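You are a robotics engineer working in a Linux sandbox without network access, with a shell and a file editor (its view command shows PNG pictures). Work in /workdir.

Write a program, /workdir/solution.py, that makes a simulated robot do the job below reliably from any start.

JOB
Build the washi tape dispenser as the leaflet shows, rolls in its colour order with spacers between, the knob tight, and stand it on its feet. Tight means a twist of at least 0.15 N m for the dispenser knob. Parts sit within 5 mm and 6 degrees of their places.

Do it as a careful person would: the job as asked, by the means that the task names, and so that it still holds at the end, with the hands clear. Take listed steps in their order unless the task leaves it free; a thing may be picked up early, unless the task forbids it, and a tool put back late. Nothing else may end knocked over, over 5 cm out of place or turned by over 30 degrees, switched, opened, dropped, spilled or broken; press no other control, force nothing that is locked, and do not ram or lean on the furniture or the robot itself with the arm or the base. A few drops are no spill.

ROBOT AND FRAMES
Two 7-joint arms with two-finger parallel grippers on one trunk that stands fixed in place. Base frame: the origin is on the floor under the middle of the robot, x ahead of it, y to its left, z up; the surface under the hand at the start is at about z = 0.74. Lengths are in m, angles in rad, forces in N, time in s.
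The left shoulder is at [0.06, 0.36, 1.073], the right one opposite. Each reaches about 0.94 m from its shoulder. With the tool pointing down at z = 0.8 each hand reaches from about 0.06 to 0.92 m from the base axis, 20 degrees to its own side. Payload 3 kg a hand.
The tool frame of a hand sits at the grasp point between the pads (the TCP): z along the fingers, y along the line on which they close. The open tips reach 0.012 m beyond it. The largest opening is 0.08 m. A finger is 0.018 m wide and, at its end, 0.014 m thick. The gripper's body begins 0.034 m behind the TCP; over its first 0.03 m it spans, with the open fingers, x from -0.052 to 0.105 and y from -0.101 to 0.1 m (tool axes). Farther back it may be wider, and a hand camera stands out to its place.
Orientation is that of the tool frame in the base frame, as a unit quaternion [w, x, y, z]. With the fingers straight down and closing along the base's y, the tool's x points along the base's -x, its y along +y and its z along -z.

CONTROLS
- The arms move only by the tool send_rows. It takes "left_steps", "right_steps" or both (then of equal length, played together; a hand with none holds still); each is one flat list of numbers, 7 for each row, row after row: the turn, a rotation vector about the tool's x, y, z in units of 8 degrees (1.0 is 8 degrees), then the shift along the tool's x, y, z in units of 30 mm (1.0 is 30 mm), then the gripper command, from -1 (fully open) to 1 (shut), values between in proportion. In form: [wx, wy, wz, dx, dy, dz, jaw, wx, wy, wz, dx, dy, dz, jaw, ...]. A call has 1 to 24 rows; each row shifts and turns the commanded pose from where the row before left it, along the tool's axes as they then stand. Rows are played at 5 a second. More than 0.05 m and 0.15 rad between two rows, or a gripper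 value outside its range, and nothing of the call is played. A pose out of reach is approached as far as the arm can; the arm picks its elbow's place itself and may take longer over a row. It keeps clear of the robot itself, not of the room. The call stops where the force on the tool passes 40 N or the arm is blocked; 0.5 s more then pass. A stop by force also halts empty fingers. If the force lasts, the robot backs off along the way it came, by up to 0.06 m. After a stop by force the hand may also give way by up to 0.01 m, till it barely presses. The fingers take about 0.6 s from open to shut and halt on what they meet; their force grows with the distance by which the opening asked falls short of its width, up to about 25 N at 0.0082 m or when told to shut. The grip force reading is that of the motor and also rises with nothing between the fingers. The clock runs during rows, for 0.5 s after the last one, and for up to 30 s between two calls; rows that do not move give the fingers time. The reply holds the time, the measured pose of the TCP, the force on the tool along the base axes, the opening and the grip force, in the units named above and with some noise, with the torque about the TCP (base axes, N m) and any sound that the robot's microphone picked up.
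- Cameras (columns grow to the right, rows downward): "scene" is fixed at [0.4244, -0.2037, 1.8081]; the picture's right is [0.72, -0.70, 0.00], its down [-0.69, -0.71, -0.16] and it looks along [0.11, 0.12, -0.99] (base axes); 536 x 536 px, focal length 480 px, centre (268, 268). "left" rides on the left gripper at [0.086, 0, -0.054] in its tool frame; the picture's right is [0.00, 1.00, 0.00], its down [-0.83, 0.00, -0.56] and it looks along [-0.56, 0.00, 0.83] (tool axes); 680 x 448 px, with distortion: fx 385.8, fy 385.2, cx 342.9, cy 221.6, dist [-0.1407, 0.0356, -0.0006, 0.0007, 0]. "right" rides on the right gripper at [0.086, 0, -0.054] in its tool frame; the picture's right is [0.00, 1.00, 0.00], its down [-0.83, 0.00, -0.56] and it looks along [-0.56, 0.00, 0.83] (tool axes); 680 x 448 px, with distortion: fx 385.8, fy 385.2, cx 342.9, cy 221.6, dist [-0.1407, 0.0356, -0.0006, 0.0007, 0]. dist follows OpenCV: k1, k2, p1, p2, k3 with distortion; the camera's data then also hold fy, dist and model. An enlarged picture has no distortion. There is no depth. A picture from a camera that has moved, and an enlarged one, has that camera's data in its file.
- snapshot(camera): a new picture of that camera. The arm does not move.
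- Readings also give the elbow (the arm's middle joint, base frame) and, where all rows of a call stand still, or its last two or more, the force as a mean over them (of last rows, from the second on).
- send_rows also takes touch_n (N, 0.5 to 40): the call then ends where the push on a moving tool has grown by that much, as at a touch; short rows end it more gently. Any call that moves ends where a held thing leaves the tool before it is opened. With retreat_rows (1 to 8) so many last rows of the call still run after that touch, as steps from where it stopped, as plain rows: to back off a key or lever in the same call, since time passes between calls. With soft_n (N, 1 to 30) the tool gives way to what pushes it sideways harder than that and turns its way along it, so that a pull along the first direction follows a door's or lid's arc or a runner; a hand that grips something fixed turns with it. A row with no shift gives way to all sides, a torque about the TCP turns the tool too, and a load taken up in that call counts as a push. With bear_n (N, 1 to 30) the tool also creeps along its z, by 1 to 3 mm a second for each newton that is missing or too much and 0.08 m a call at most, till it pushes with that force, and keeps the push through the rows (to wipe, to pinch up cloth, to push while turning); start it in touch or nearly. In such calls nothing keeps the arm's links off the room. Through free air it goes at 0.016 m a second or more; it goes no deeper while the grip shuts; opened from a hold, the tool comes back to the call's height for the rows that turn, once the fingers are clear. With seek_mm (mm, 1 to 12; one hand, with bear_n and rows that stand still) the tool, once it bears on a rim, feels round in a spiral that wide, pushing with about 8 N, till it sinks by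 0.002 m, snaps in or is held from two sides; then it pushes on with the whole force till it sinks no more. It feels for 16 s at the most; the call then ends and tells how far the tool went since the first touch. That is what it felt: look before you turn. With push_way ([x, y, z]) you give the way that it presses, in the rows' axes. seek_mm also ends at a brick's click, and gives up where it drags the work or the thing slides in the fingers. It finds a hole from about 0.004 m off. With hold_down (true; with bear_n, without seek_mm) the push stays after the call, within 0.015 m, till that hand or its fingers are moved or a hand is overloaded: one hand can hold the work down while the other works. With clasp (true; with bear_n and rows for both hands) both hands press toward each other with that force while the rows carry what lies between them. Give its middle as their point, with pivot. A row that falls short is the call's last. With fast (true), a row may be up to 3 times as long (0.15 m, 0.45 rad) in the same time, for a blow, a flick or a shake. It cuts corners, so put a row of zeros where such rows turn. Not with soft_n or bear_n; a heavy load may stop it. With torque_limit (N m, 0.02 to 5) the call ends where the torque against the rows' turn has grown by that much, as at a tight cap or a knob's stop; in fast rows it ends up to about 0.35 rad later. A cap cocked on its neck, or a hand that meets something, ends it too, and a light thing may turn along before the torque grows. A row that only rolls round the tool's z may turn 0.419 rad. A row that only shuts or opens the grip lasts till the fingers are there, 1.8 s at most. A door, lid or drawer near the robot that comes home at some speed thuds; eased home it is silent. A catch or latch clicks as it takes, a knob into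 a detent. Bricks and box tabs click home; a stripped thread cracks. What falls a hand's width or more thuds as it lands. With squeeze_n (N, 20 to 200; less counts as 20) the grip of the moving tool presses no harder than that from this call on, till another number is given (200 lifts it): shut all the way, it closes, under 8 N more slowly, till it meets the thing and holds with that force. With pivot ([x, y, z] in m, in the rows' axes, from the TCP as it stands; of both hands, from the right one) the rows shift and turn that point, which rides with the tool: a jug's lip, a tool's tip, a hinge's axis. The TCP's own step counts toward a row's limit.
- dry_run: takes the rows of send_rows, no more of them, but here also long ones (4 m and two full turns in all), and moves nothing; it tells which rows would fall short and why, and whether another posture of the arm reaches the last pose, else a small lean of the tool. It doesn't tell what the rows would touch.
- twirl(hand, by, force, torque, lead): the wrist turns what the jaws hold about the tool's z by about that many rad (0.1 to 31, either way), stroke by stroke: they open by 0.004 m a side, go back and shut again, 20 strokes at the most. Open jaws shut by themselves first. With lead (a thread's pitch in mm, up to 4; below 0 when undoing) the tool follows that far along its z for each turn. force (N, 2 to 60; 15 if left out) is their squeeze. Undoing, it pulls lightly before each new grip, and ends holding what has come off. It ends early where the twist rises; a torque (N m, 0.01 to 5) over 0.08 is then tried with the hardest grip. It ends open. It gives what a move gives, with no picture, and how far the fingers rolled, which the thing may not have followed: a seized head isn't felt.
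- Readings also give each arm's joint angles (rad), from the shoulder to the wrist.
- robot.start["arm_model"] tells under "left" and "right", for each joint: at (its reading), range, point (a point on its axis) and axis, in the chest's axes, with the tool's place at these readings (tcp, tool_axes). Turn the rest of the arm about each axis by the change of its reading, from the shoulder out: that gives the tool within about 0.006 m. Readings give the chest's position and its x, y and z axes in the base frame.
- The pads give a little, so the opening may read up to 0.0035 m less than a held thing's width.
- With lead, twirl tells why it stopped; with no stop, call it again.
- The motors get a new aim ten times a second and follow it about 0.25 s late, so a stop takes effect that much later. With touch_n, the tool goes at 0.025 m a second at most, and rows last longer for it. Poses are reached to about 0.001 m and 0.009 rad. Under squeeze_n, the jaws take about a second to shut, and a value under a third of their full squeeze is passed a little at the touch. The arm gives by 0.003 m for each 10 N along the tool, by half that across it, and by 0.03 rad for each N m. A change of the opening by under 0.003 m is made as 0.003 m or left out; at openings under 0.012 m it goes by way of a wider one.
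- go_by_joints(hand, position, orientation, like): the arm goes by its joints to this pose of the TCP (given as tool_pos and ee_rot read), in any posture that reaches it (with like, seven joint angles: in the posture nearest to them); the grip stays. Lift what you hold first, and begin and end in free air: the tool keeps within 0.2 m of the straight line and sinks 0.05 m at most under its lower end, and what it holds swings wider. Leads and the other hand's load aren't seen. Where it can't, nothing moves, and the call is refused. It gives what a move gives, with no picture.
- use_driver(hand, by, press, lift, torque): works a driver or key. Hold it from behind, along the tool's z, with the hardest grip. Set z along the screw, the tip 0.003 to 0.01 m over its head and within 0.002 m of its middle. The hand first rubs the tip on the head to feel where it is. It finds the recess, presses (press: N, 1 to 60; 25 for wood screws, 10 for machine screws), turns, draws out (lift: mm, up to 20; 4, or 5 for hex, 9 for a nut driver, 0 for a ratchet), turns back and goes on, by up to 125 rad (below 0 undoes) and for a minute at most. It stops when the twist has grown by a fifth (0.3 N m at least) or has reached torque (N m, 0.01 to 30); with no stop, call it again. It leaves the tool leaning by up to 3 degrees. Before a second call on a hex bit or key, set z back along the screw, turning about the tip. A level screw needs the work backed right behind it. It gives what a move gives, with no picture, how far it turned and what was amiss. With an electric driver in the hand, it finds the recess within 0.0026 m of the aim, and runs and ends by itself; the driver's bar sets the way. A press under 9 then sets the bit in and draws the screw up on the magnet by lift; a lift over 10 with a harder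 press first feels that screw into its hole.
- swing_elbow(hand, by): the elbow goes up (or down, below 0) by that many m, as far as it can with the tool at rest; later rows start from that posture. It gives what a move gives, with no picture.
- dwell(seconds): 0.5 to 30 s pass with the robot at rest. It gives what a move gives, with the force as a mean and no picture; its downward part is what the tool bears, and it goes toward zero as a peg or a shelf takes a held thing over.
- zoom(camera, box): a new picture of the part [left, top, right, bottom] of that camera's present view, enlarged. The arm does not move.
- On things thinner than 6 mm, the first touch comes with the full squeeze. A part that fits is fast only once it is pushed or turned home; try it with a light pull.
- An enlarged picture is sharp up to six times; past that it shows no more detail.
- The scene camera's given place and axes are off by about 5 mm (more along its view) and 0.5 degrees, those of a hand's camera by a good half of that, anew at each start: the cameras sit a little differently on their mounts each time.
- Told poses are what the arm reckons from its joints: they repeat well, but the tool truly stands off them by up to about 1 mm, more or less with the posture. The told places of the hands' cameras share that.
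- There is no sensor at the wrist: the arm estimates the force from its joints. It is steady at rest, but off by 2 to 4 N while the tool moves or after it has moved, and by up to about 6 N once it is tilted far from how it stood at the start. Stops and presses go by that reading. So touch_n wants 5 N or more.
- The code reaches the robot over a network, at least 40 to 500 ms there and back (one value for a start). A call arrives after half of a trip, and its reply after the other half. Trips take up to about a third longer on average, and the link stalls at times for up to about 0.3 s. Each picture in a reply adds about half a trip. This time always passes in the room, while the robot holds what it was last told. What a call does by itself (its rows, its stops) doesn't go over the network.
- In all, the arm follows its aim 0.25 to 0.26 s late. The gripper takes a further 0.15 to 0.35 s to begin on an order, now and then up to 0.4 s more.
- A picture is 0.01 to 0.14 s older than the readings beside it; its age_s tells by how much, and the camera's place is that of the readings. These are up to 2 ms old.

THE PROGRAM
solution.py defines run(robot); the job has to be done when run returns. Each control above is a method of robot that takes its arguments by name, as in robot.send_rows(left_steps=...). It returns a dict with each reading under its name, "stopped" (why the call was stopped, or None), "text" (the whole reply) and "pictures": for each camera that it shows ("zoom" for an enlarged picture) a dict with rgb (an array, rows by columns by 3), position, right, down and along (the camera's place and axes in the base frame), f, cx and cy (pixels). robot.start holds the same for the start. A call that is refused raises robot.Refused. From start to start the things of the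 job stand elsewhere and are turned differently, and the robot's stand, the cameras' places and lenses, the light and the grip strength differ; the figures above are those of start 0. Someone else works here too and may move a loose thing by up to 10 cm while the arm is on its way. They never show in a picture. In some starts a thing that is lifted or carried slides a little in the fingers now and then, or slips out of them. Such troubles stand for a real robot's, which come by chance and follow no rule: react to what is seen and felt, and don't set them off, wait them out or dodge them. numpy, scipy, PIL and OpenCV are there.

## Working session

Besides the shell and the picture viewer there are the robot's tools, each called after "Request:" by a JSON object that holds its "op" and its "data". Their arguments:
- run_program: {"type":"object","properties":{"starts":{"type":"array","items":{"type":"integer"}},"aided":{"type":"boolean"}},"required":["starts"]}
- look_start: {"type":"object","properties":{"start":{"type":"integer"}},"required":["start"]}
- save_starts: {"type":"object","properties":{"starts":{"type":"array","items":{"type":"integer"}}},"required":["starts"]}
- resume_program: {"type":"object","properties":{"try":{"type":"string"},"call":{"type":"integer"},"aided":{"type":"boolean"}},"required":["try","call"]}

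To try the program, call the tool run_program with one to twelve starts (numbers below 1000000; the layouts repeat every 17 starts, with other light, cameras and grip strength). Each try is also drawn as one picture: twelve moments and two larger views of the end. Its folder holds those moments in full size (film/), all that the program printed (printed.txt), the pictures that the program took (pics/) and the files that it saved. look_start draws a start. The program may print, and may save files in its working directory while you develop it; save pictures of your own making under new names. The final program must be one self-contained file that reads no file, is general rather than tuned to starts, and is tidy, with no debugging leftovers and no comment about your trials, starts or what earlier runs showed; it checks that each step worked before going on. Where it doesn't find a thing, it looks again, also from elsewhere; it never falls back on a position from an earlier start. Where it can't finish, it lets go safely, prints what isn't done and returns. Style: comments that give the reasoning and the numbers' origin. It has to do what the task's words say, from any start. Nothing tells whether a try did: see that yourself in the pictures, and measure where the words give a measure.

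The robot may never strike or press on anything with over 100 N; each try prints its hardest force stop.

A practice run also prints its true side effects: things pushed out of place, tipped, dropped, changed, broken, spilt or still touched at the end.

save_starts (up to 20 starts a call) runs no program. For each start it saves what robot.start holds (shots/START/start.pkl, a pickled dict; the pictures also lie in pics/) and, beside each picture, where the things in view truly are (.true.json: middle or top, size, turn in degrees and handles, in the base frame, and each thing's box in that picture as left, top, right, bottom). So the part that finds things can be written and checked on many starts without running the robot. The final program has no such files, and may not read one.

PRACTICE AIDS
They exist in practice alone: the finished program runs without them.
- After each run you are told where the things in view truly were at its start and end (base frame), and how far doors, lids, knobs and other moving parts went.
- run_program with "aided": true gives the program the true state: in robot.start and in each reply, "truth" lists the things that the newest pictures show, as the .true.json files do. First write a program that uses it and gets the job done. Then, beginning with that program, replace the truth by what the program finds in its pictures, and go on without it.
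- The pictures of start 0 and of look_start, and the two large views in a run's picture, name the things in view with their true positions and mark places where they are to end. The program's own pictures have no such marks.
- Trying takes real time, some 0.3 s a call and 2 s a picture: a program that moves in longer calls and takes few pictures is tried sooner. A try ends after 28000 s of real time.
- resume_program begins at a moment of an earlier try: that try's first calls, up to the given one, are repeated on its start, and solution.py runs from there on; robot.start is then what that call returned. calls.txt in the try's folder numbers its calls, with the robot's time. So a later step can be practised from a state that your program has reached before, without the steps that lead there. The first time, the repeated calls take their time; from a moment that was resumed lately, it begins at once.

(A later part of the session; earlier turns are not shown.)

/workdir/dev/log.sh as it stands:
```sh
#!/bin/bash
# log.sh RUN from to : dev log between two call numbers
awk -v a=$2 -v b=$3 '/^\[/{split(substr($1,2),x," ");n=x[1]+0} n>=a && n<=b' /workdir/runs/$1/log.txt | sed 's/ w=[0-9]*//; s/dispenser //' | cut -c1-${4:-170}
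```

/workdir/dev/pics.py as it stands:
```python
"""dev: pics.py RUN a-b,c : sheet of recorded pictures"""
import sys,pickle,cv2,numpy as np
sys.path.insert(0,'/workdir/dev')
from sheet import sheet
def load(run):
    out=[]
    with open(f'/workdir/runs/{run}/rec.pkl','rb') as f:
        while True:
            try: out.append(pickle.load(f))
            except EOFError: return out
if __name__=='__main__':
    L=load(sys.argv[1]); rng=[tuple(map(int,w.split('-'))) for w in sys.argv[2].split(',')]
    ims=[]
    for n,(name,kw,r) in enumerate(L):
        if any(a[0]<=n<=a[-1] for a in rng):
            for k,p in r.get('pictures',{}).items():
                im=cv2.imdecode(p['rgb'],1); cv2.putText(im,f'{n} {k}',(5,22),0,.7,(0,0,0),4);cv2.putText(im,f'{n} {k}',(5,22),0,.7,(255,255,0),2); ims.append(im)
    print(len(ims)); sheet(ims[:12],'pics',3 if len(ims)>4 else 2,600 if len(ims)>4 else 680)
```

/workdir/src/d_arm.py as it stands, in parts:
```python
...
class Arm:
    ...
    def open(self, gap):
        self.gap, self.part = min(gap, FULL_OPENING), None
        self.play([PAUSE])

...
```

Request:
{"op": "run_program", "data": {"starts": [2,4,5,6,15,1,7,9,11,12,16,17], "aided": true}}

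```text
start 2: the program ran to its end; ended at 721 s after 349 calls; force stops 0; side effects: none; picture: runs/016_start2/film.png
truly, at the start (base frame, m): dispenser axle middle [0.572, -0.013, 0.808], turned 11.0 degrees; pink washi roll middle [0.606, 0.262, 0.751], turned -85.0 degrees; spacer disc middle [0.536, -0.197, 0.753], turned -88.0 degrees; orange washi roll middle [0.52, 0.335, 0.751], turned -85.0 degrees; spacer disc middle [0.539, -0.277, 0.753], turned -88.0 degrees; yellow washi roll middle [0.613, 0.182, 0.751], turned -85.0 degrees; spacer disc middle [0.542, -0.357, 0.753], turned -88.0 degrees; green washi roll middle [0.534, 0.176, 0.751], turned -85.0 degrees; spacer disc middle [0.616, -0.195, 0.753], turned -88.0 degrees; blue washi roll middle [0.6, 0.342, 0.751], turned -85.0 degrees; spacer disc middle [0.619, -0.275, 0.753], turned -88.0 degrees; purple washi roll middle [0.527, 0.255, 0.751], turned -85.0 degrees; tape rail middle [0.684, 0.319, 0.809], turned -85.0 degrees; dispenser side middle [0.701, -0.267, 0.756], turned -178.0 degrees; dispenser knob middle [0.692, 0.224, 0.753], turned -85.0 degrees; green spacer tray middle [0.621, -0.275, 0.746], turned -88.0 degrees
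truly, at the end (base frame, m): dispenser axle middle [0.6, 0.004, 0.768], turned -127.0 degrees; pink washi roll middle [0.652, 0.016, 0.769], turned 117.0 degrees; spacer disc middle [0.644, 0.012, 0.769], turned -64.0 degrees; orange washi roll middle [0.636, 0.007, 0.769], turned 116.0 degrees; spacer disc middle [0.612, -0.005, 0.769], turned -64.0 degrees; yellow washi roll middle [0.62, -0.001, 0.769], turned -64.0 degrees; spacer disc middle [0.628, 0.004, 0.769], turned -64.0 degrees; tape rail middle [0.591, 0.035, 0.761], turned -64.0 degrees; dispenser side middle [0.553, -0.019, 0.768], turned 160.0 degrees; dispenser knob middle [0.547, -0.037, 0.77], turned 117.0 degrees; grey tape tray middle [0.608, 0.262, 0.757], turned -85.0 degrees; green spacer tray middle [0.621, -0.275, 0.746], turned -88.0 degrees; dispenser leaflet middle [0.91, 0.084, 0.873], turned -91.0 degrees
[0 t=0] wall 14:08:21
[349 t=720] end wall 14:49:52

start 4: the program ran to its end; ended at 654 s after 362 calls; force stops 0; side effects: none; picture: runs/016_start4/film.png
truly, at the start (base frame, m): dispenser axle middle [0.747, 0.001, 0.808], turned -6.0 degrees; pink washi roll middle [0.709, 0.261, 0.751], turned -108.0 degrees; spacer disc middle [0.634, -0.18, 0.753], turned -91.0 degrees; orange washi roll middle [0.657, 0.362, 0.751], turned -108.0 degrees; spacer disc middle [0.633, -0.26, 0.753], turned -91.0 degrees; yellow washi roll middle [0.684, 0.185, 0.751], turned -108.0 degrees; spacer disc middle [0.632, -0.34, 0.753], turned -91.0 degrees; green washi roll middle [0.608, 0.21, 0.751], turned -108.0 degrees; spacer disc middle [0.714, -0.181, 0.753], turned -91.0 degrees; blue washi roll middle [0.733, 0.337, 0.751], turned -108.0 degrees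; spacer disc middle [0.713, -0.261, 0.753], turned -91.0 degrees; purple washi roll middle [0.632, 0.286, 0.751], turned -108.0 degrees; tape rail middle [0.802, 0.284, 0.809], turned -108.0 degrees; dispenser side middle [0.795, -0.257, 0.756], turned 179.0 degrees; dispenser knob middle [0.773, 0.193, 0.753], turned -108.0 degrees; grey tape tray middle [0.71, 0.261, 0.757], turned -108.0 degrees
truly, at the end (base frame, m): dispenser axle middle [0.673, 0.01, 0.768], turned -134.0 degrees; pink washi roll middle [0.723, 0.025, 0.769], turned 121.0 degrees; spacer disc middle [0.716, 0.02, 0.77], turned -60.0 degrees; orange washi roll middle [0.708, 0.016, 0.77], turned 120.0 degrees; spacer disc middle [0.685, 0.002, 0.77], turned -60.0 degrees; yellow washi roll middle [0.692, 0.006, 0.769], turned 120.0 degrees; spacer disc middle [0.653, -0.016, 0.77], turned -60.0 degrees; green washi roll middle [0.677, -0.003, 0.77], turned 120.0 degrees; spacer disc middle [0.7, 0.011, 0.77], turned -60.0 degrees; blue washi roll middle [0.661, -0.012, 0.77], turned -61.0 degrees; spacer disc middle [0.669, -0.007, 0.77], turned -60.0 degrees; purple washi roll middle [0.646, -0.021, 0.77], turned 121.0 degrees; tape rail middle [0.662, 0.039, 0.762], turned 126.0 degrees; dispenser side middle [0.627, -0.017, 0.768], turned 149.0 degrees; dispenser knob middle [0.622, -0.035, 0.771], turned 121.0 degrees; green spacer tray middle [0.715, -0.261, 0.746], turned -91.0 degrees
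[0 t=0] wall 14:07:33
[74 t=132] Trying again to fit the orange roll: the fingers missed the part.
[362 t=654] end wall 14:47:01

start 5: the program ran to its end; ended at 644 s after 372 calls; force stops 0; side effects: none; picture: runs/016_start5/film.png
truly, at the start (base frame, m): dispenser axle middle [0.863, -0.094, 0.808], turned 25.0 degrees; pink washi roll middle [0.766, 0.222, 0.751], turned -95.0 degrees; spacer disc middle [0.707, -0.24, 0.753], turned -90.0 degrees; orange washi roll middle [0.692, 0.308, 0.751], turned -95.0 degrees; spacer disc middle [0.707, -0.32, 0.753], turned -90.0 degrees; yellow washi roll middle [0.76, 0.143, 0.751], turned -95.0 degrees; spacer disc middle [0.708, -0.4, 0.753], turned -90.0 degrees; green washi roll middle [0.68, 0.149, 0.751], turned -95.0 degrees; spacer disc middle [0.787, -0.24, 0.753], turned -90.0 degrees; blue washi roll middle [0.772, 0.302, 0.751], turned -95.0 degrees; spacer disc middle [0.787, -0.32, 0.753], turned -90.0 degrees; purple washi roll middle [0.686, 0.229, 0.751], turned -95.0 degrees; tape rail middle [0.852, 0.266, 0.809], turned -95.0 degrees; dispenser side middle [0.869, -0.314, 0.756], turned -180.0 degrees; dispenser knob middle [0.844, 0.171, 0.753], turned -95.0 degrees; green spacer tray middle [0.789, -0.32, 0.746], turned -90.0 degrees
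truly, at the end (base frame, m): dispenser axle middle [0.719, -0.039, 0.768], turned -128.0 degrees; pink washi roll middle [0.77, -0.025, 0.769], turned 120.0 degrees; spacer disc middle [0.763, -0.03, 0.769], turned -61.0 degrees; orange washi roll middle [0.755, -0.034, 0.769], turned -61.0 degrees; spacer disc middle [0.731, -0.047, 0.77], turned -61.0 degrees; yellow washi roll middle [0.739, -0.043, 0.77], turned -63.0 degrees; spacer disc middle [0.7, -0.065, 0.77], turned -61.0 degrees; green washi roll middle [0.723, -0.052, 0.77], turned -63.0 degrees; spacer disc middle [0.747, -0.038, 0.769], turned -61.0 degrees; blue washi roll middle [0.708, -0.06, 0.77], turned -63.0 degrees; spacer disc middle [0.715, -0.056, 0.77], turned -61.0 degrees; purple washi roll middle [0.692, -0.069, 0.77], turned 120.0 degrees; tape rail middle [0.709, -0.009, 0.762], turned -63.0 degrees; dispenser side middle [0.674, -0.066, 0.769], turned 134.0 degrees; dispenser knob middle [0.668, -0.083, 0.77], turned 120.0 degrees; green spacer tray middle [0.766, -0.321, 0.746], turned -90.0 degrees
[0 t=0] wall 14:07:33
[48 t=89] Trying again to set the axle between the trays: the axle is not yet in its place.
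[372 t=644] end wall 14:47:36

start 6: the program ran to its end; ended at 604 s after 343 calls; force stops 0; side effects: none; picture: runs/016_start6/film.png
truly, at the start (base frame, m): dispenser axle middle [0.612, -0.158, 0.808], turned 50.0 degrees; pink washi roll middle [0.6, 0.15, 0.751], turned -91.0 degrees; spacer disc middle [0.524, -0.291, 0.753], turned -89.0 degrees; orange washi roll middle [0.522, 0.232, 0.751], turned -91.0 degrees; spacer disc middle [0.526, -0.371, 0.753], turned -89.0 degrees; yellow washi roll middle [0.598, 0.07, 0.751], turned -91.0 degrees; spacer disc middle [0.528, -0.451, 0.753], turned -89.0 degrees; green washi roll middle [0.518, 0.072, 0.751], turned -91.0 degrees; spacer disc middle [0.604, -0.289, 0.753], turned -89.0 degrees; blue washi roll middle [0.602, 0.23, 0.751], turned -91.0 degrees; spacer disc middle [0.606, -0.369, 0.753], turned -89.0 degrees; purple washi roll middle [0.52, 0.152, 0.751], turned -91.0 degrees; tape rail middle [0.683, 0.198, 0.809], turned -91.0 degrees; dispenser side middle [0.688, -0.363, 0.756], turned -179.0 degrees; dispenser knob middle [0.681, 0.103, 0.753], turned -91.0 degrees; grey tape tray middle [0.602, 0.15, 0.757], turned -91.0 degrees
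truly, at the end (base frame, m): dispenser axle middle [0.599, -0.099, 0.768], turned -149.0 degrees; pink washi roll middle [0.652, -0.094, 0.769], turned 110.0 degrees; spacer disc middle [0.643, -0.097, 0.769], turned -71.0 degrees; orange washi roll middle [0.635, -0.1, 0.77], turned -72.0 degrees; spacer disc middle [0.593, -0.115, 0.77], turned -70.0 degrees; yellow washi roll middle [0.618, -0.106, 0.77], turned -73.0 degrees; spacer disc middle [0.576, -0.121, 0.77], turned -70.0 degrees; green washi roll middle [0.601, -0.112, 0.77], turned -72.0 degrees; spacer disc middle [0.626, -0.103, 0.77], turned -71.0 degrees; blue washi roll middle [0.584, -0.118, 0.77], turned -71.0 degrees; spacer disc middle [0.61, -0.109, 0.77], turned -70.0 degrees; purple washi roll middle [0.567, -0.124, 0.77], turned -148.0 degrees; tape rail middle [0.594, -0.069, 0.762], turned -73.0 degrees; dispenser side middle [0.55, -0.117, 0.769], turned 128.0 degrees; dispenser knob middle [0.541, -0.133, 0.771], turned 111.0 degrees; grey tape tray middle [0.602, 0.15, 0.757], turned -91.0 degrees
[0 t=0] wall 14:07:32
[343 t=604] end wall 14:42:08

start 15: the program ran to its end; ended at 618 s after 355 calls; force stops 0; side effects: none; picture: runs/016_start15/film.png
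truly, at the start (base frame, m): dispenser axle middle [0.735, 0.135, 0.808], turned 148.0 degrees; pink washi roll middle [0.767, 0.371, 0.751], turned -92.0 degrees; spacer disc middle [0.714, -0.087, 0.753], turned -93.0 degrees; orange washi roll middle [0.69, 0.454, 0.751], turned -92.0 degrees; spacer disc middle [0.71, -0.167, 0.753], turned -93.0 degrees; yellow washi roll middle [0.764, 0.291, 0.751], turned -92.0 degrees; spacer disc middle [0.706, -0.247, 0.753], turned -93.0 degrees; green washi roll middle [0.684, 0.294, 0.751], turned -92.0 degrees; spacer disc middle [0.794, -0.091, 0.753], turned -93.0 degrees; blue washi roll middle [0.77, 0.451, 0.751], turned -92.0 degrees; spacer disc middle [0.79, -0.171, 0.753], turned -93.0 degrees; purple washi roll middle [0.687, 0.374, 0.751], turned -92.0 degrees; tape rail middle [0.851, 0.418, 0.809], turned -92.0 degrees; dispenser side middle [0.872, -0.17, 0.756], turned 177.0 degrees; dispenser knob middle [0.848, 0.323, 0.753], turned -92.0 degrees; grey tape tray middle [0.769, 0.371, 0.757], turned -92.0 degrees
truly, at the end (base frame, m): dispenser axle middle [0.72, 0.106, 0.768], turned -39.0 degrees; pink washi roll middle [0.769, 0.128, 0.769], turned 128.0 degrees; spacer disc middle [0.761, 0.123, 0.769], turned -52.0 degrees; orange washi roll middle [0.754, 0.117, 0.769], turned -52.0 degrees; spacer disc middle [0.733, 0.1, 0.769], turned -52.0 degrees; yellow washi roll middle [0.74, 0.106, 0.769], turned -51.0 degrees; spacer disc middle [0.705, 0.078, 0.769], turned -52.0 degrees; green washi roll middle [0.726, 0.095, 0.769], turned -51.0 degrees; spacer disc middle [0.747, 0.111, 0.769], turned -52.0 degrees; blue washi roll middle [0.712, 0.083, 0.769], turned -52.0 degrees;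 spacer disc middle [0.719, 0.089, 0.769], turned -52.0 degrees; purple washi roll middle [0.698, 0.072, 0.769], turned 128.0 degrees; tape rail middle [0.705, 0.134, 0.761], turned -52.0 degrees; dispenser side middle [0.679, 0.073, 0.768], turned 113.0 degrees; dispenser knob middle [0.676, 0.055, 0.77], turned 128.0 degrees; grey tape tray middle [0.769, 0.371, 0.757], turned -92.0 degrees
[0 t=0] wall 14:08:27
[355 t=618] end wall 14:46:10

start 1: the program ran to its end; ended at 654 s after 348 calls; force stops 0; side effects: none; picture: runs/016_start1/film.png
truly, at the start (base frame, m): dispenser axle middle [0.556, 0.09, 0.808], turned 51.0 degrees; pink washi roll middle [0.586, 0.367, 0.751], turned -85.0 degrees; spacer disc middle [0.529, -0.088, 0.753], turned -96.0 degrees; orange washi roll middle [0.499, 0.44, 0.751], turned -85.0 degrees; spacer disc middle [0.521, -0.167, 0.753], turned -96.0 degrees; yellow washi roll middle [0.593, 0.288, 0.751], turned -85.0 degrees; spacer disc middle [0.513, -0.247, 0.753], turned -96.0 degrees; green washi roll middle [0.514, 0.28, 0.751], turned -85.0 degrees; spacer disc middle [0.609, -0.096, 0.753], turned -96.0 degrees; blue washi roll middle [0.579, 0.447, 0.751], turned -85.0 degrees; spacer disc middle [0.601, -0.175, 0.753], turned -96.0 degrees; purple washi roll middle [0.506, 0.36, 0.751], turned -85.0 degrees; tape rail middle [0.663, 0.425, 0.809], turned -85.0 degrees; dispenser side middle [0.683, -0.179, 0.756], turned 174.0 degrees; dispenser knob middle [0.672, 0.33, 0.753], turned -85.0 degrees; grey tape tray middle [0.588, 0.368, 0.757], turned -85.0 degrees
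truly, at the end (base frame, m): dispenser axle middle [0.581, 0.104, 0.769], turned -137.0 degrees; pink washi roll middle [0.631, 0.121, 0.769], turned 125.0 degrees; spacer disc middle [0.623, 0.116, 0.769], turned -57.0 degrees; orange washi roll middle [0.616, 0.111, 0.77], turned 124.0 degrees; spacer disc middle [0.593, 0.097, 0.77], turned -57.0 degrees; yellow washi roll middle [0.601, 0.101, 0.77], turned -59.0 degrees; spacer disc middle [0.608, 0.106, 0.77], turned -57.0 degrees; purple washi roll middle [0.556, 0.072, 0.77], turned 125.0 degrees; tape rail middle [0.568, 0.133, 0.762], turned -61.0 degrees; dispenser side middle [0.537, 0.074, 0.769], turned 146.0 degrees; dispenser knob middle [0.533, 0.057, 0.771], turned 124.0 degrees; grey tape tray middle [0.588, 0.368, 0.757], turned -85.0 degrees; green spacer tray middle [0.603, -0.176, 0.746], turned -96.0 degrees
[0 t=0] wall 14:08:26
[348 t=654] end wall 14:45:43

start 7: the program ran to its end; ended at 572 s after 345 calls; force stops 0; side effects: none; picture: runs/016_start7/film.png
truly, at the start (base frame, m): dispenser axle middle [0.72, 0.031, 0.808], turned 158.0 degrees; pink washi roll middle [0.704, 0.26, 0.751], turned -84.0 degrees; spacer disc middle [0.606, -0.187, 0.753], turned -90.0 degrees; orange washi roll middle [0.617, 0.331, 0.751], turned -84.0 degrees; spacer disc middle [0.606, -0.267, 0.753], turned -90.0 degrees; yellow washi roll middle [0.713, 0.181, 0.751], turned -84.0 degrees; spacer disc middle [0.606, -0.347, 0.753], turned -90.0 degrees; green washi roll middle [0.633, 0.172, 0.751], turned -84.0 degrees; spacer disc middle [0.686, -0.187, 0.753], turned -90.0 degrees; blue washi roll middle [0.696, 0.34, 0.751], turned -84.0 degrees; spacer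 disc middle [0.686, -0.267, 0.753], turned -90.0 degrees; purple washi roll middle [0.625, 0.252, 0.751], turned -84.0 degrees; tape rail middle [0.781, 0.318, 0.809], turned -84.0 degrees; dispenser side middle [0.768, -0.262, 0.756], turned -180.0 degrees; dispenser knob middle [0.791, 0.224, 0.753], turned -84.0 degrees; green spacer tray middle [0.688, -0.267, 0.746], turned -90.0 degrees
truly, at the end (base frame, m): dispenser axle middle [0.674, 0.008, 0.768], turned -94.0 degrees; pink washi roll middle [0.725, 0.022, 0.769], turned 120.0 degrees; spacer disc middle [0.702, 0.009, 0.769], turned -60.0 degrees; orange washi roll middle [0.709, 0.014, 0.769], turned -60.0 degrees; spacer disc middle [0.67, -0.009, 0.769], turned -60.0 degrees; yellow washi roll middle [0.694, 0.005, 0.769], turned -60.0 degrees; spacer disc middle [0.655, -0.018, 0.769], turned -60.0 degrees; green washi roll middle [0.678, -0.004, 0.769], turned -60.0 degrees; spacer disc middle [0.717, 0.018, 0.769], turned -60.0 degrees; blue washi roll middle [0.662, -0.013, 0.769], turned -60.0 degrees; spacer disc middle [0.686, 0.0, 0.769], turned -60.0 degrees; purple washi roll middle [0.647, -0.022, 0.769], turned -61.0 degrees; tape rail middle [0.663, 0.038, 0.761], turned -61.0 degrees; dispenser side middle [0.628, -0.018, 0.768], turned -112.0 degrees; dispenser knob middle [0.623, -0.036, 0.77], turned 120.0 degrees; green spacer tray middle [0.688, -0.267, 0.746], turned -90.0 degrees
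[0 t=0] wall 14:09:23
[345 t=572] end wall 14:45:18

start 9: the program ran to its end; ended at 726 s after 411 calls; force stops 0; side effects: none; picture: runs/016_start9/film.png
truly, at the start (base frame, m): dispenser axle middle [0.703, -0.059, 0.808], turned 26.0 degrees; pink washi roll middle [0.717, 0.283, 0.751], turned -96.0 degrees; spacer disc middle [0.612, -0.198, 0.753], turned -91.0 degrees; orange washi roll middle [0.645, 0.371, 0.751], turned -96.0 degrees; spacer disc middle [0.61, -0.278, 0.753], turned -91.0 degrees; yellow washi roll middle [0.709, 0.204, 0.751], turned -96.0 degrees; spacer disc middle [0.608, -0.358, 0.753], turned -91.0 degrees; green washi roll middle [0.629, 0.212, 0.751], turned -96.0 degrees; spacer disc middle [0.692, -0.199, 0.753], turned -91.0 degrees; blue washi roll middle [0.725, 0.363, 0.751], turned -96.0 degrees; spacer disc middle [0.69, -0.279, 0.753], turned -91.0 degrees; purple washi roll middle [0.637, 0.291, 0.751], turned -96.0 degrees; tape rail middle [0.804, 0.325, 0.809], turned -96.0 degrees; dispenser side middle [0.772, -0.276, 0.756], turned 179.0 degrees; dispenser knob middle [0.794, 0.23, 0.753], turned -96.0 degrees; grey tape tray middle [0.719, 0.283, 0.757], turned -96.0 degrees
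truly, at the end (base frame, m): dispenser axle middle [0.671, 0.015, 0.768], turned -41.0 degrees; pink washi roll middle [0.721, 0.032, 0.769], turned 122.0 degrees; spacer disc middle [0.698, 0.017, 0.769], turned -57.0 degrees; orange washi roll middle [0.705, 0.022, 0.769], turned 122.0 degrees; spacer disc middle [0.667, -0.002, 0.769], turned -57.0 degrees; yellow washi roll middle [0.69, 0.012, 0.769], turned -57.0 degrees; spacer disc middle [0.652, -0.012, 0.769], turned -57.0 degrees; green washi roll middle [0.675, 0.003, 0.769], turned -57.0 degrees; spacer disc middle [0.713, 0.027, 0.769], turned -57.0 degrees; blue washi roll middle [0.66, -0.007, 0.769], turned -57.0 degrees; spacer disc middle [0.683, 0.007, 0.769], turned -57.0 degrees; purple washi roll middle [0.644, -0.017, 0.769], turned 122.0 degrees; tape rail middle [0.658, 0.044, 0.761], turned -58.0 degrees; dispenser side middle [0.626, -0.014, 0.768], turned 119.0 degrees; dispenser knob middle [0.621, -0.032, 0.77], turned 122.0 degrees; green spacer tray middle [0.692, -0.279, 0.746], turned -91.0 degrees
[0 t=0] wall 14:07:34
[219 t=359] Trying again to fit the side: the seat cannot be made out.
[411 t=726] end wall 15:05:09

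start 11: the program ran to its end; ended at 666 s after 341 calls; force stops 0; side effects: none; picture: runs/016_start11/film.png
truly, at the start (base frame, m): dispenser axle middle [0.721, 0.001, 0.808], turned 105.0 degrees; pink washi roll middle [0.765, 0.311, 0.751], turned -98.0 degrees; spacer disc middle [0.668, -0.145, 0.753], turned -90.0 degrees; orange washi roll middle [0.697, 0.401, 0.751], turned -98.0 degrees; spacer disc middle [0.668, -0.225, 0.753], turned -90.0 degrees; yellow washi roll middle [0.754, 0.232, 0.751], turned -98.0 degrees; spacer disc middle [0.668, -0.305, 0.753], turned -90.0 degrees; green washi roll middle [0.674, 0.243, 0.751], turned -98.0 degrees; spacer disc middle [0.748, -0.145, 0.753], turned -90.0 degrees; blue washi roll middle [0.776, 0.39, 0.751], turned -98.0 degrees; spacer disc middle [0.748, -0.225, 0.753], turned -90.0 degrees; purple washi roll middle [0.686, 0.322, 0.751], turned -98.0 degrees; tape rail middle [0.853, 0.349, 0.809], turned -98.0 degrees; dispenser side middle [0.83, -0.22, 0.756], turned 180.0 degrees; dispenser knob middle [0.84, 0.255, 0.753], turned -98.0 degrees; green spacer tray middle [0.75, -0.225, 0.746], turned -90.0 degrees
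truly, at the end (base frame, m): dispenser axle middle [0.693, 0.056, 0.768], turned -93.0 degrees; pink washi roll middle [0.742, 0.075, 0.769], turned 124.0 degrees; spacer disc middle [0.72, 0.06, 0.769], turned -56.0 degrees; orange washi roll middle [0.727, 0.065, 0.769], turned -56.0 degrees; spacer disc middle [0.69, 0.039, 0.769], turned -56.0 degrees; yellow washi roll middle [0.712, 0.054, 0.769], turned -56.0 degrees; spacer disc middle [0.675, 0.029, 0.769], turned -56.0 degrees; green washi roll middle [0.697, 0.044, 0.769], turned -56.0 degrees; spacer disc middle [0.735, 0.07, 0.769], turned -56.0 degrees; blue washi roll middle [0.683, 0.034, 0.769], turned -56.0 degrees; spacer disc middle [0.705, 0.05, 0.769], turned -56.0 degrees; purple washi roll middle [0.668, 0.024, 0.769], turned 124.0 degrees; tape rail middle [0.679, 0.086, 0.761], turned -56.0 degrees; dispenser side middle [0.649, 0.027, 0.768], turned -134.0 degrees; dispenser knob middle [0.645, 0.009, 0.77], turned 124.0 degrees; grey tape tray middle [0.767, 0.31, 0.757], turned -98.0 degrees
[0 t=0] wall 14:08:26
[341 t=666] end wall 14:47:18

start 12: the program ran to its end; ended at 612 s after 363 calls; force stops 0; side effects: none; picture: runs/016_start12/film.png
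truly, at the start (base frame, m): dispenser axle middle [0.771, -0.148, 0.808], turned 169.0 degrees; pink washi roll middle [0.689, 0.171, 0.751], turned -93.0 degrees; spacer disc middle [0.618, -0.295, 0.753], turned -90.0 degrees; orange washi roll middle [0.614, 0.255, 0.751], turned -93.0 degrees; spacer disc middle [0.618, -0.375, 0.753], turned -90.0 degrees; yellow washi roll middle [0.685, 0.091, 0.751], turned -93.0 degrees; spacer disc middle [0.618, -0.455, 0.753], turned -90.0 degrees; green washi roll middle [0.605, 0.095, 0.751], turned -93.0 degrees; spacer disc middle [0.698, -0.295, 0.753], turned -90.0 degrees; blue washi roll middle [0.693, 0.251, 0.751], turned -93.0 degrees; spacer disc middle [0.698, -0.375, 0.753], turned -90.0 degrees; purple washi roll middle [0.609, 0.175, 0.751], turned -93.0 degrees; tape rail middle [0.774, 0.217, 0.809], turned -93.0 degrees; dispenser side middle [0.78, -0.37, 0.756], turned 180.0 degrees; dispenser knob middle [0.769, 0.122, 0.753], turned -93.0 degrees; green spacer tray middle [0.7, -0.375, 0.746], turned -90.0 degrees
truly, at the end (base frame, m): dispenser axle middle [0.642, -0.09, 0.768], turned 47.0 degrees; pink washi roll middle [0.694, -0.082, 0.769], turned 111.0 degrees; spacer disc middle [0.686, -0.085, 0.769], turned -67.0 degrees; orange washi roll middle [0.678, -0.089, 0.769], turned 113.0 degrees; spacer disc middle [0.653, -0.099, 0.769], turned -67.0 degrees; yellow washi roll middle [0.661, -0.096, 0.769], turned 112.0 degrees; spacer disc middle [0.62, -0.113, 0.769], turned -67.0 degrees; green washi roll middle [0.645, -0.103, 0.769], turned -67.0 degrees; spacer disc middle [0.67, -0.092, 0.769], turned -67.0 degrees; blue washi roll middle [0.628, -0.11, 0.769], turned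 -67.0 degrees; spacer disc middle [0.636, -0.106, 0.769], turned -67.0 degrees; purple washi roll middle [0.611, -0.116, 0.769], turned 112.0 degrees; tape rail middle [0.635, -0.059, 0.761], turned -67.0 degrees; dispenser side middle [0.593, -0.11, 0.768], turned -7.0 degrees; dispenser knob middle [0.586, -0.127, 0.77], turned 112.0 degrees; green spacer tray middle [0.7, -0.375, 0.746], turned -90.0 degrees
[0 t=0] wall 14:09:23
[106 t=177] Trying again to fit the yellow roll: the fingers missed the part.
[363 t=612] end wall 14:46:55

start 16: the program ran to its end; ended at 599 s after 348 calls; force stops 0; side effects: none; picture: runs/016_start16/film.png
truly, at the start (base frame, m): dispenser axle middle [0.712, 0.131, 0.808], turned -6.0 degrees; pink washi roll middle [0.657, 0.368, 0.751], turned -83.0 degrees; spacer disc middle [0.566, -0.082, 0.753], turned -91.0 degrees; orange washi roll middle [0.568, 0.437, 0.751], turned -83.0 degrees; spacer disc middle [0.565, -0.162, 0.753], turned -91.0 degrees; yellow washi roll middle [0.667, 0.288, 0.751], turned -83.0 degrees; spacer disc middle [0.563, -0.242, 0.753], turned -91.0 degrees; green washi roll middle [0.588, 0.278, 0.751], turned -83.0 degrees; spacer disc middle [0.646, -0.083, 0.753], turned -91.0 degrees; blue washi roll middle [0.647, 0.447, 0.751], turned -83.0 degrees; spacer disc middle [0.645, -0.163, 0.753], turned -91.0 degrees; purple washi roll middle [0.578, 0.357, 0.751], turned -83.0 degrees; tape rail middle [0.732, 0.427, 0.809], turned -83.0 degrees; dispenser side middle [0.727, -0.16, 0.756], turned 179.0 degrees; dispenser knob middle [0.744, 0.333, 0.753], turned -83.0 degrees; green spacer tray middle [0.647, -0.163, 0.746], turned -91.0 degrees
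truly, at the end (base frame, m): dispenser axle middle [0.598, 0.107, 0.768], turned -2.0 degrees; pink washi roll middle [0.648, 0.126, 0.769], turned 124.0 degrees; spacer disc middle [0.64, 0.121, 0.769], turned -55.0 degrees; orange washi roll middle [0.633, 0.116, 0.769], turned 124.0 degrees; spacer disc middle [0.611, 0.1, 0.769], turned -55.0 degrees; yellow washi roll middle [0.618, 0.106, 0.769], turned -55.0 degrees; spacer disc middle [0.581, 0.08, 0.769], turned -55.0 degrees; green washi roll middle [0.603, 0.095, 0.769], turned -55.0 degrees; spacer disc middle [0.626, 0.111, 0.769], turned -55.0 degrees; blue washi roll middle [0.588, 0.085, 0.769], turned -55.0 degrees; spacer disc middle [0.596, 0.09, 0.769], turned -55.0 degrees; purple washi roll middle [0.574, 0.075, 0.769], turned 124.0 degrees; tape rail middle [0.585, 0.136, 0.761], turned -56.0 degrees; dispenser side middle [0.555, 0.077, 0.768], turned 96.0 degrees; dispenser knob middle [0.551, 0.059, 0.77], turned 124.0 degrees; green spacer tray middle [0.647, -0.163, 0.746], turned -91.0 degrees
[0 t=0] wall 14:09:20
[348 t=599] end wall 14:44:58

start 17: the program ran to its end; ended at 744 s after 349 calls; force stops 0; side effects: none; picture: runs/016_start17/film.png
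truly, at the start (base frame, m): dispenser axle middle [0.788, -0.09, 0.808], turned -53.0 degrees; pink washi roll middle [0.731, 0.186, 0.751], turned -95.0 degrees; spacer disc middle [0.613, -0.286, 0.753], turned -90.0 degrees; orange washi roll middle [0.659, 0.273, 0.751], turned -95.0 degrees; spacer disc middle [0.612, -0.366, 0.753], turned -90.0 degrees; yellow washi roll middle [0.724, 0.106, 0.751], turned -95.0 degrees; spacer disc middle [0.612, -0.446, 0.753], turned -90.0 degrees; green washi roll middle [0.645, 0.114, 0.751], turned -95.0 degrees; spacer disc middle [0.693, -0.287, 0.753], turned -90.0 degrees; blue washi roll middle [0.738, 0.266, 0.751], turned -95.0 degrees; spacer disc middle [0.692, -0.367, 0.753], turned -90.0 degrees; purple washi roll middle [0.652, 0.193, 0.751], turned -95.0 degrees; tape rail middle [0.818, 0.229, 0.809], turned -95.0 degrees; dispenser side middle [0.774, -0.362, 0.756], turned 180.0 degrees; dispenser knob middle [0.809, 0.134, 0.753], turned -95.0 degrees; green spacer tray middle [0.694, -0.367, 0.746], turned -90.0 degrees
truly, at the end (base frame, m): dispenser axle middle [0.655, -0.073, 0.768], turned -139.0 degrees; pink washi roll middle [0.707, -0.063, 0.769], turned 115.0 degrees; spacer disc middle [0.683, -0.074, 0.769], turned -66.0 degrees; orange washi roll middle [0.691, -0.07, 0.77], turned 115.0 degrees; spacer disc middle [0.65, -0.089, 0.77], turned -66.0 degrees; yellow washi roll middle [0.674, -0.078, 0.77], turned -66.0 degrees; spacer disc middle [0.633, -0.096, 0.77], turned -66.0 degrees; green washi roll middle [0.658, -0.085, 0.77], turned -66.0 degrees; spacer disc middle [0.699, -0.067, 0.769], turned -66.0 degrees; blue washi roll middle [0.642, -0.093, 0.77], turned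 -66.0 degrees; spacer disc middle [0.666, -0.082, 0.77], turned -66.0 degrees; purple washi roll middle [0.625, -0.1, 0.77], turned 116.0 degrees; tape rail middle [0.647, -0.042, 0.762], turned -67.0 degrees; dispenser side middle [0.607, -0.095, 0.768], turned 139.0 degrees; dispenser knob middle [0.6, -0.112, 0.771], turned 115.0 degrees; green spacer tray middle [0.694, -0.367, 0.746], turned -90.0 degrees
[0 t=0] wall 14:09:23
[349 t=744] end wall 14:50:58
```

```bash
cd /workdir; mkdir -p keep && cp -r src keep/src_016; cat dev/strokes.py; python dev/strokes.py 016_start2 016_start9 016_start7 | cut -c1-200
```

```text
"""dev: strokes.py RUN... : one line for each turning stroke"""
import sys,numpy as np
sys.path.insert(0,'/workdir/dev')
from pics import load
for run in sys.argv[1:]:
    L=load(run); print(run)
    for n,(name,kw,r) in enumerate(L):
        st=np.array(kw.get('left_steps',[])).reshape(-1,7)
        if len(st)==12 and st[-1,6]==1 and abs(st[:,3:6]).sum()==0 and st[0,2]>0:
            k=n-1
            while 'squeeze_n' not in L[k][1]: k-=1
            z=[f"{L[j][2]['left_tool_pos'][2]*1e3:.1f}/{L[j][2]['left_ft_force'][2]:.0f}" for j in range(k,n+1)]
            j=n
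            while j<len(L)-1 and L[j][0]=='send_rows': j+=1
            t={t['name'].split()[-1]:t for t in L[j][2].get('truth') or []}
            print(' ',n,f"{st[:,2].sum()*8:.0f}deg grip {r['left_finger_force']}",' '.join(z),'Mz',r['left_moment'][2],'|',*(f"{w} {t[w]['yaw']}" for w in('axle','side','knob') if w in t),'z',t['knob']['centre'][2] if 'knob' in t else '')
016_start2
  259 280deg grip 21.2 884.9/1 884.9/12 884.1/12 Mz -0.17 | axle -103.0 side -102.0 knob -26.0 z 0.879
  267 280deg grip 21.6 884.7/2 884.5/12 883.6/12 Mz -0.03 | axle -103.0 side -102.0 knob 53.0 z 0.879
  275 280deg grip 20.7 884.8/2 884.7/12 884.0/13 Mz -0.1 | axle -103.0 side -103.0 knob 133.0 z 0.878
  283 280deg grip 21.1 885.0/1 884.7/11 883.8/9 Mz -0.05 | axle -103.0 side -103.0 knob -146.0 z 0.877
  291 280deg grip 20.7 885.0/1 884.6/12 883.7/12 Mz -0.11 | axle -105.0 side -105.0 knob -66.0 z 0.876
  299 280deg grip 20.7 885.2/2 885.2/15 883.7/10 Mz -0.16 | axle -106.0 side -107.0 knob 14.0 z 0.876
  307 280deg grip 21.0 885.3/0 885.2/13 883.8/13 Mz -0.06 | axle -107.0 side -107.0 knob 95.0 z 0.875
  315 280deg grip 20.8 884.7/2 884.7/12 883.5/12 Mz 0.0 | axle -177.0 side -178.0 knob 176.0 z 0.874
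  322 30deg grip 21.2 884.6/1 884.3/23 884.3/22 Mz 0.17 | axle 171.0 side 170.0 knob 149.0 z 0.874
016_start9
  260 280deg grip 21.9 884.4/-1 884.4/9 883.4/11 Mz 0.13 | axle -95.0 side -97.0 knob -35.0 z 0.879
  268 280deg grip 22.1 884.0/2 883.3/10 882.8/8 Mz 0.0 | axle -96.0 side -96.0 knob 46.0 z 0.879
  276 280deg grip 21.4 884.5/0 884.5/13 883.6/10 Mz 0.03 | axle -100.0 side -100.0 knob 126.0 z 0.878
  284 280deg grip 22.3 884.1/1 884.0/11 883.5/9 Mz 0.15 | axle -103.0 side -103.0 knob -154.0 z 0.877
  292 280deg grip 22.3 884.4/0 884.3/11 883.8/11 Mz 0.14 | axle -103.0 side -103.0 knob -74.0 z 0.876
  300 280deg grip 21.9 884.2/2 884.1/12 883.4/11 Mz 0.06 | axle -105.0 side -105.0 knob 6.0 z 0.876
  308 280deg grip 21.6 884.6/-1 884.5/10 883.4/12 Mz -0.01 | axle -110.0 side -111.0 knob 87.0 z 0.875
  316 280deg grip 21.7 884.4/-1 884.4/11 883.7/11 Mz 0.51 | axle -174.0 side -174.0 knob 166.0 z 0.874
  323 30deg grip 21.4 884.4/2 884.4/21 880.8/14 Mz 0.28 | axle 174.0 side 173.0 knob 145.0 z 0.874
  330 280deg grip 22.0 884.4/2 884.3/14 883.5/10 Mz -0.02 | axle -105.0 side -105.0 knob -134.0 z 0.874
  339 30deg grip 22.2 883.8/1 882.6/18 880.8/18 880.7/20 878.1/16 Mz 0.25 | axle -123.0 side -123.0 knob -153.0 z 0.874
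  346 280deg grip 22.4 884.0/1 884.1/11 883.4/11 Mz 0.18 | axle -42.0 side -42.0 knob -72.0 z 0.874
  355 30deg grip 22.1 883.9/0 883.7/17 880.5/18 880.5/21 878.0/16 Mz 0.34 | axle -64.0 side -64.0 knob -95.0 z 0.874
  362 280deg grip 21.5 884.0/0 884.0/10 883.7/10 Mz 0.04 | axle 18.0 side 17.0 knob -14.0 z 0.874
  370 30deg grip 22.3 884.4/3 881.7/17 880.4/21 877.9/16 Mz 0.0 | axle -7.0 side -7.0 knob -39.0 z 0.874
  377 280deg grip 21.5 884.4/-1 884.3/10 884.4/13 Mz 0.05 | axle 76.0 side 75.0 knob 44.0 z 0.874
  384 30deg grip 22.4 884.5/-0 884.3/20 884.2/20 Mz 0.25 | axle 49.0 side 48.0 knob 17.0 z 0.874
016_start7
  254 280deg grip 21.0 884.6/1 884.6/11 883.0/8 Mz 0.06 | axle -112.0 side -112.0 knob -22.0 z 0.879
  262 280deg grip 21.1 884.7/0 884.7/12 883.3/9 Mz -0.02 | axle -115.0 side -114.0 knob 57.0 z 0.879
  270 280deg grip 20.5 884.9/1 884.8/11 883.7/9 Mz 0.06 | axle -118.0 side -118.0 knob 137.0 z 0.878
  278 280deg grip 21.2 884.9/0 884.8/11 882.8/9 Mz -0.1 | axle -123.0 side -122.0 knob -141.0 z 0.877
  286 280deg grip 20.4 884.2/0 884.3/10 882.8/8 Mz 0.13 | axle -124.0 side -124.0 knob -62.0 z 0.876
  294 280deg grip 21.2 884.8/-2 884.7/10 882.9/7 Mz -0.06 | axle -127.0 side -126.0 knob 18.0 z 0.876
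  302 280deg grip 21.0 884.7/0 884.8/11 884.2/9 Mz 0.23 | axle -129.0 side -129.0 knob 98.0 z 0.875
  310 280deg grip 20.6 884.5/-1 884.6/9 883.4/8 Mz 0.1 | axle 173.0 side 173.0 knob 179.0 z 0.874
  318 30deg grip 21.1 884.2/2 883.9/19 883.7/22 883.4/19 Mz 0.12 | axle 150.0 side 150.0 knob 144.0 z 0.874
```

```bash
cd /workdir && dev/log.sh 016_start9 205 260 190; for r in runs/016_start*; do echo $r $(grep -c thud $r/log.txt) $(grep "   !" $r/log.txt | grep -v thud | cut -c1-150 | head -5); done
```

```text
[206 t=339] correct err [-0.23 -0.26 -0.24]
[207 t=341] lower left 0.7 F 2.9
      fit is_seated q=0.91 c=0.87 moved [-0.4 -0.4 -0.5]
[210 t=344] is_seated rail True ======
[211 t=347] plan_grasp side [ 773.6 -288.2  752. ] yaw -90.5 tilt 0.0 heading -91 (0, 0.07200000000000001)
      fit fetch q=1.00 c=1.00 moved [ 0.3 -1.6  0.1]
[216 t=355] close right True 0.0552 F 0.4
      fit measure_held q=0.86 c=1.00 moved [ 0.5 -0.3 -0.2]
[218 t=359] measure_held [ 0.1 -0.3  0.3] axis [ 0.  -0.1] true side d=[ 4.1 -0.6 -0.7] yaw -95.0 tilt 0
      fit see_axle q=0.99 c=0.85 moved [-0.6 -0.7 -0.2]
[218 t=359] see_axle True [679.5   3.7 740. ] yaw -4.6 tilt 0.0 true axle d=[-0.1 -0.3 -0. ] yaw -95.0 tilt 0
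      fit close_up q=0.40 c=0.89 moved [-2.7 -1.3 -0.2]
Trying again to fit the side: the seat cannot be made out.
      fit measure_held q=0.85 c=1.00 moved [-0.  0.  0.]
[221 t=361] measure_held [ 0.1 -0.2  0.3] axis [ 0.  -0.1] true side d=[ 3.4 -0.7 -0.5] yaw -95.0 tilt 0
      fit see_axle q=0.99 c=0.85 moved [-0.4 -0.4 -0.3]
[221 t=361] see_axle True [679.2   3.3 740. ] yaw -4.6 tilt 0.0 true axle d=[-0.4 -0.7  0. ] yaw -95.0 tilt 0
      fit close_up q=0.75 c=1.00 moved [ 0.8  0.4 -0.1]
[222 t=361] close_up [680.    3.7 739.9] yaw -4.6 tilt 0.0
      fit close_up q=0.98 c=0.60 moved [0.3 0.3 0. ]
[223 t=361] close_up [634.9  -0.9 741. ] yaw -4.6 tilt 0.1
      fit measure_held q=0.88 c=1.00 moved [0.  0.1 0. ]
[225 t=365] measure_held [ 0.1 -0.2  0.3] axis [ 0.1 -0. ] true side d=[ 3.7 -0.4  0.1] yaw -95.0 tilt 0
[226 t=366] correct err [0.03 0.16 0.43]
[227 t=369] lower left 0.4 F 0.7
      fit is_seated q=0.97 c=1.00 moved [ 0.7  0.8 -0. ]
[230 t=371] is_seated side True ======
[231 t=374] plan_grasp knob [794.4 231.1 744. ] yaw 0.0 tilt 0.0 heading -10 (0, 0.046)
      fit fetch q=0.99 c=1.00 moved [-0.8 -0.4 -0.1]
[236 t=382] close left True 0.0294 F 3.2
      fit measure_held q=0.72 c=1.00 moved [ 0.3 -0.3 -0.8]
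[238 t=386] measure_held [-0.7 -0.1  0.5] axis [-0.3  0.7] true knob d=[ 0.5  0.3 -0.5] yaw -116.0 tilt 0
      fit see_axle q=0.96 c=0.89 moved [ 0.   0.2 -0.6]
[238 t=386] see_axle True [679.2   3.5 740. ] yaw -4.6 tilt 0.0 true axle d=[ 0.6 -0.5  0. ] yaw -95.0 tilt 0
      fit close_up q=0.97 c=1.00 moved [ 0.3  0.  -0. ]
[239 t=386] close_up [679.6   3.5 740. ] yaw -4.6 tilt 0.0
      fit measure_held q=0.82 c=1.00 moved [-0.1  0.2  0.2]
[241 t=389] measure_held [-0.5  0.   0.3] axis [-0.2  0.6] true knob d=[ 0.3  0.2 -0.3] yaw -116.0 tilt 1
[248 t=395] correct err [ 0.23 -0.39 -0.29]
   ! 249 ["stopped in row 6 (left hand): the force on the tool changed by as much as was asked; the commanded pose now lies on the row's line, as far along as the tool got"]
[249 t=397] lower left 0.9 F 2.2
      fit is_seated q=0.95 c=1.00 moved [0.5 0.4 0.4]
[252 t=400] is_seated knob True ======
      fit see_axle q=0.92 c=0.83 moved [ 0.6  0.1 -0.4]
[254 t=401] see_axle True [679.8   3.6 740. ] yaw -4.6 tilt 0.0 true axle d=[0.2 0.6 0. ] yaw -95.0 tilt 0
[258 t=410] close left True 0.0292 F -1.2
      fit stroke q=0.97 c=1.00 moved [ 2.7  5.3 -0.9]
runs/016_start1 0
runs/016_start11 0
runs/016_start12 0
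runs/016_start15 0
runs/016_start16 0
runs/016_start17 0
runs/016_start2 0
runs/016_start4 0
runs/016_start5 0
runs/016_start6 0
runs/016_start7 0
runs/016_start9 0 ! 249 ["stopped in row 6 (left hand): the force on the tool changed by as much as was asked; the commanded pose now lies on the row's line, as far
```

```bash
cd /workdir && cat > dev/slides.py <<'E'
"""dev: slides.py RUNPREFIX : in-hand offsets over 2 mm or 4 deg"""
import sys,glob,re,numpy as np
for d in sorted(glob.glob(f'/workdir/runs/{sys.argv[1]}*')):
    part=None;out=[]
    for l in open(d+'/log.txt'):
        m=re.match(r'\[(\d+) t=(\d+).*plan_grasp (.*?) \[',l)
        if m: part=m[3]
        m=re.match(r'\[(\d+) t=(\d+).*measure_held \[(.*?)\] axis \[(.*?)\]',l)
        if m:
            o=np.array(m[3].split(),float);a=np.array(m[4].split(),float)
            if abs(o).max()>2 or abs(a).max()>4: out.append(f"{m[1]}:{part} {o} {a}")
    print(d.split('/')[-1],' | '.join(out))
E
python dev/slides.py 016 | cut -c1-600; python dev/slides.py 014 | cut -c1-400
```

```text
016_start1 52:pink roll [0.4 0.3 4.9] [-0.3 -0.1]
016_start11 219:side [3.  0.2 2.7] [-0.2 -0.1] | 223:side [3.  0.3 2.7] [-0.1 -0.1]
016_start12 
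016_start15 
016_start16 
016_start17 
016_start2 
016_start4 
016_start5 259:knob [0.5 0.2 0.2] [-7.1 -0.5] | 262:knob [-0.1  0.3  0.4] [-6.8 -0.2]
016_start6 
016_start7 
016_start9 
014_start0 
014_start1 210:side [ 4.8 -0.6  2.7] [ 0.5 -0.2] | 214:side [ 4.8 -0.5  2.7] [ 0.6 -0.1]
014_start10 
014_start11 75:spacer 1 [-0.4  0.6  4.5] [-0.2 -0.2] | 102:spacer 2 [-0.4  0.7  5.9] [-0.5  0. ] | 116:spacer 2 [0.1 0.7 5.1] [-0.6 -0. ] | 129:spacer 2 [0.6 0.6 4.5] [-0.7 -0.3]
014_start12 199:rail [ 1.6  0.2 -2.5] [-0.1  0.2] | 202:rail [ 2.1  0.2 -2.9] [0.  0.1]
014_start13 212:side [-3.4 -0.9  4.1] [ 0.3 -0.6] | 216:side [-3.4 -0.9  4.1] [ 0.4 -0.5]
014_start14 52:pink roll [-0.4  0.3  2.3] [-0.4 -0.3] | 105:yellow roll [-0.1  0.3  8.9] [-1.1 -0.1] | 131:green roll [-0.7  0.3  2.7] [-0.3 -0. ] | 157:blue roll [-0.2  0.3  2.5] [-0.5  0. ] | 184:purple roll [-0.4  0.3  2.1] [-0.4 -0.2] | 201:rail [ 0.5  0.4 -2.1] [-0.   0.1] | 204:rail [ 0.6  0.3 -2.2] [-0.   0.1] | 220:side [-3.3  0.3  2.8] [ 0.  -0.3] | 224:side [-3.3  0.3  2.8] [ 0.  -0.5] |
014_start16 
014_start3 
014_start7 147:spacer 4 [0.8 0.9 6.9] [-0.2 -0.3] | 221:side [4.7 0.8 2.2] [ 0.5 -0.4] | 225:side [8.1 0.9 3.8] [2.2 0.3] | 227:side [8.1 1.  3.7] [2.2 0.3]
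014_start8 
014_start9 61:spacer 1 [ 0.6 -0.1  3.1] [-0.4 -0.3] | 87:spacer 2 [-0.2 -0.2  3. ] [-0.1 -0.3] | 113:spacer 3 [-0.  -0.1  2.8] [-0.6 -0.4] | 139:spacer 4 [ 0.7 -0.1  2.5] [-0.6 -0.4] | 165:spacer 5 [ 0.4 -0.2  4.5] [ 0.4 -0.4] | 178:spacer 5 [-0.4 -0.1  3.2] [-0.3 -0.2]
```

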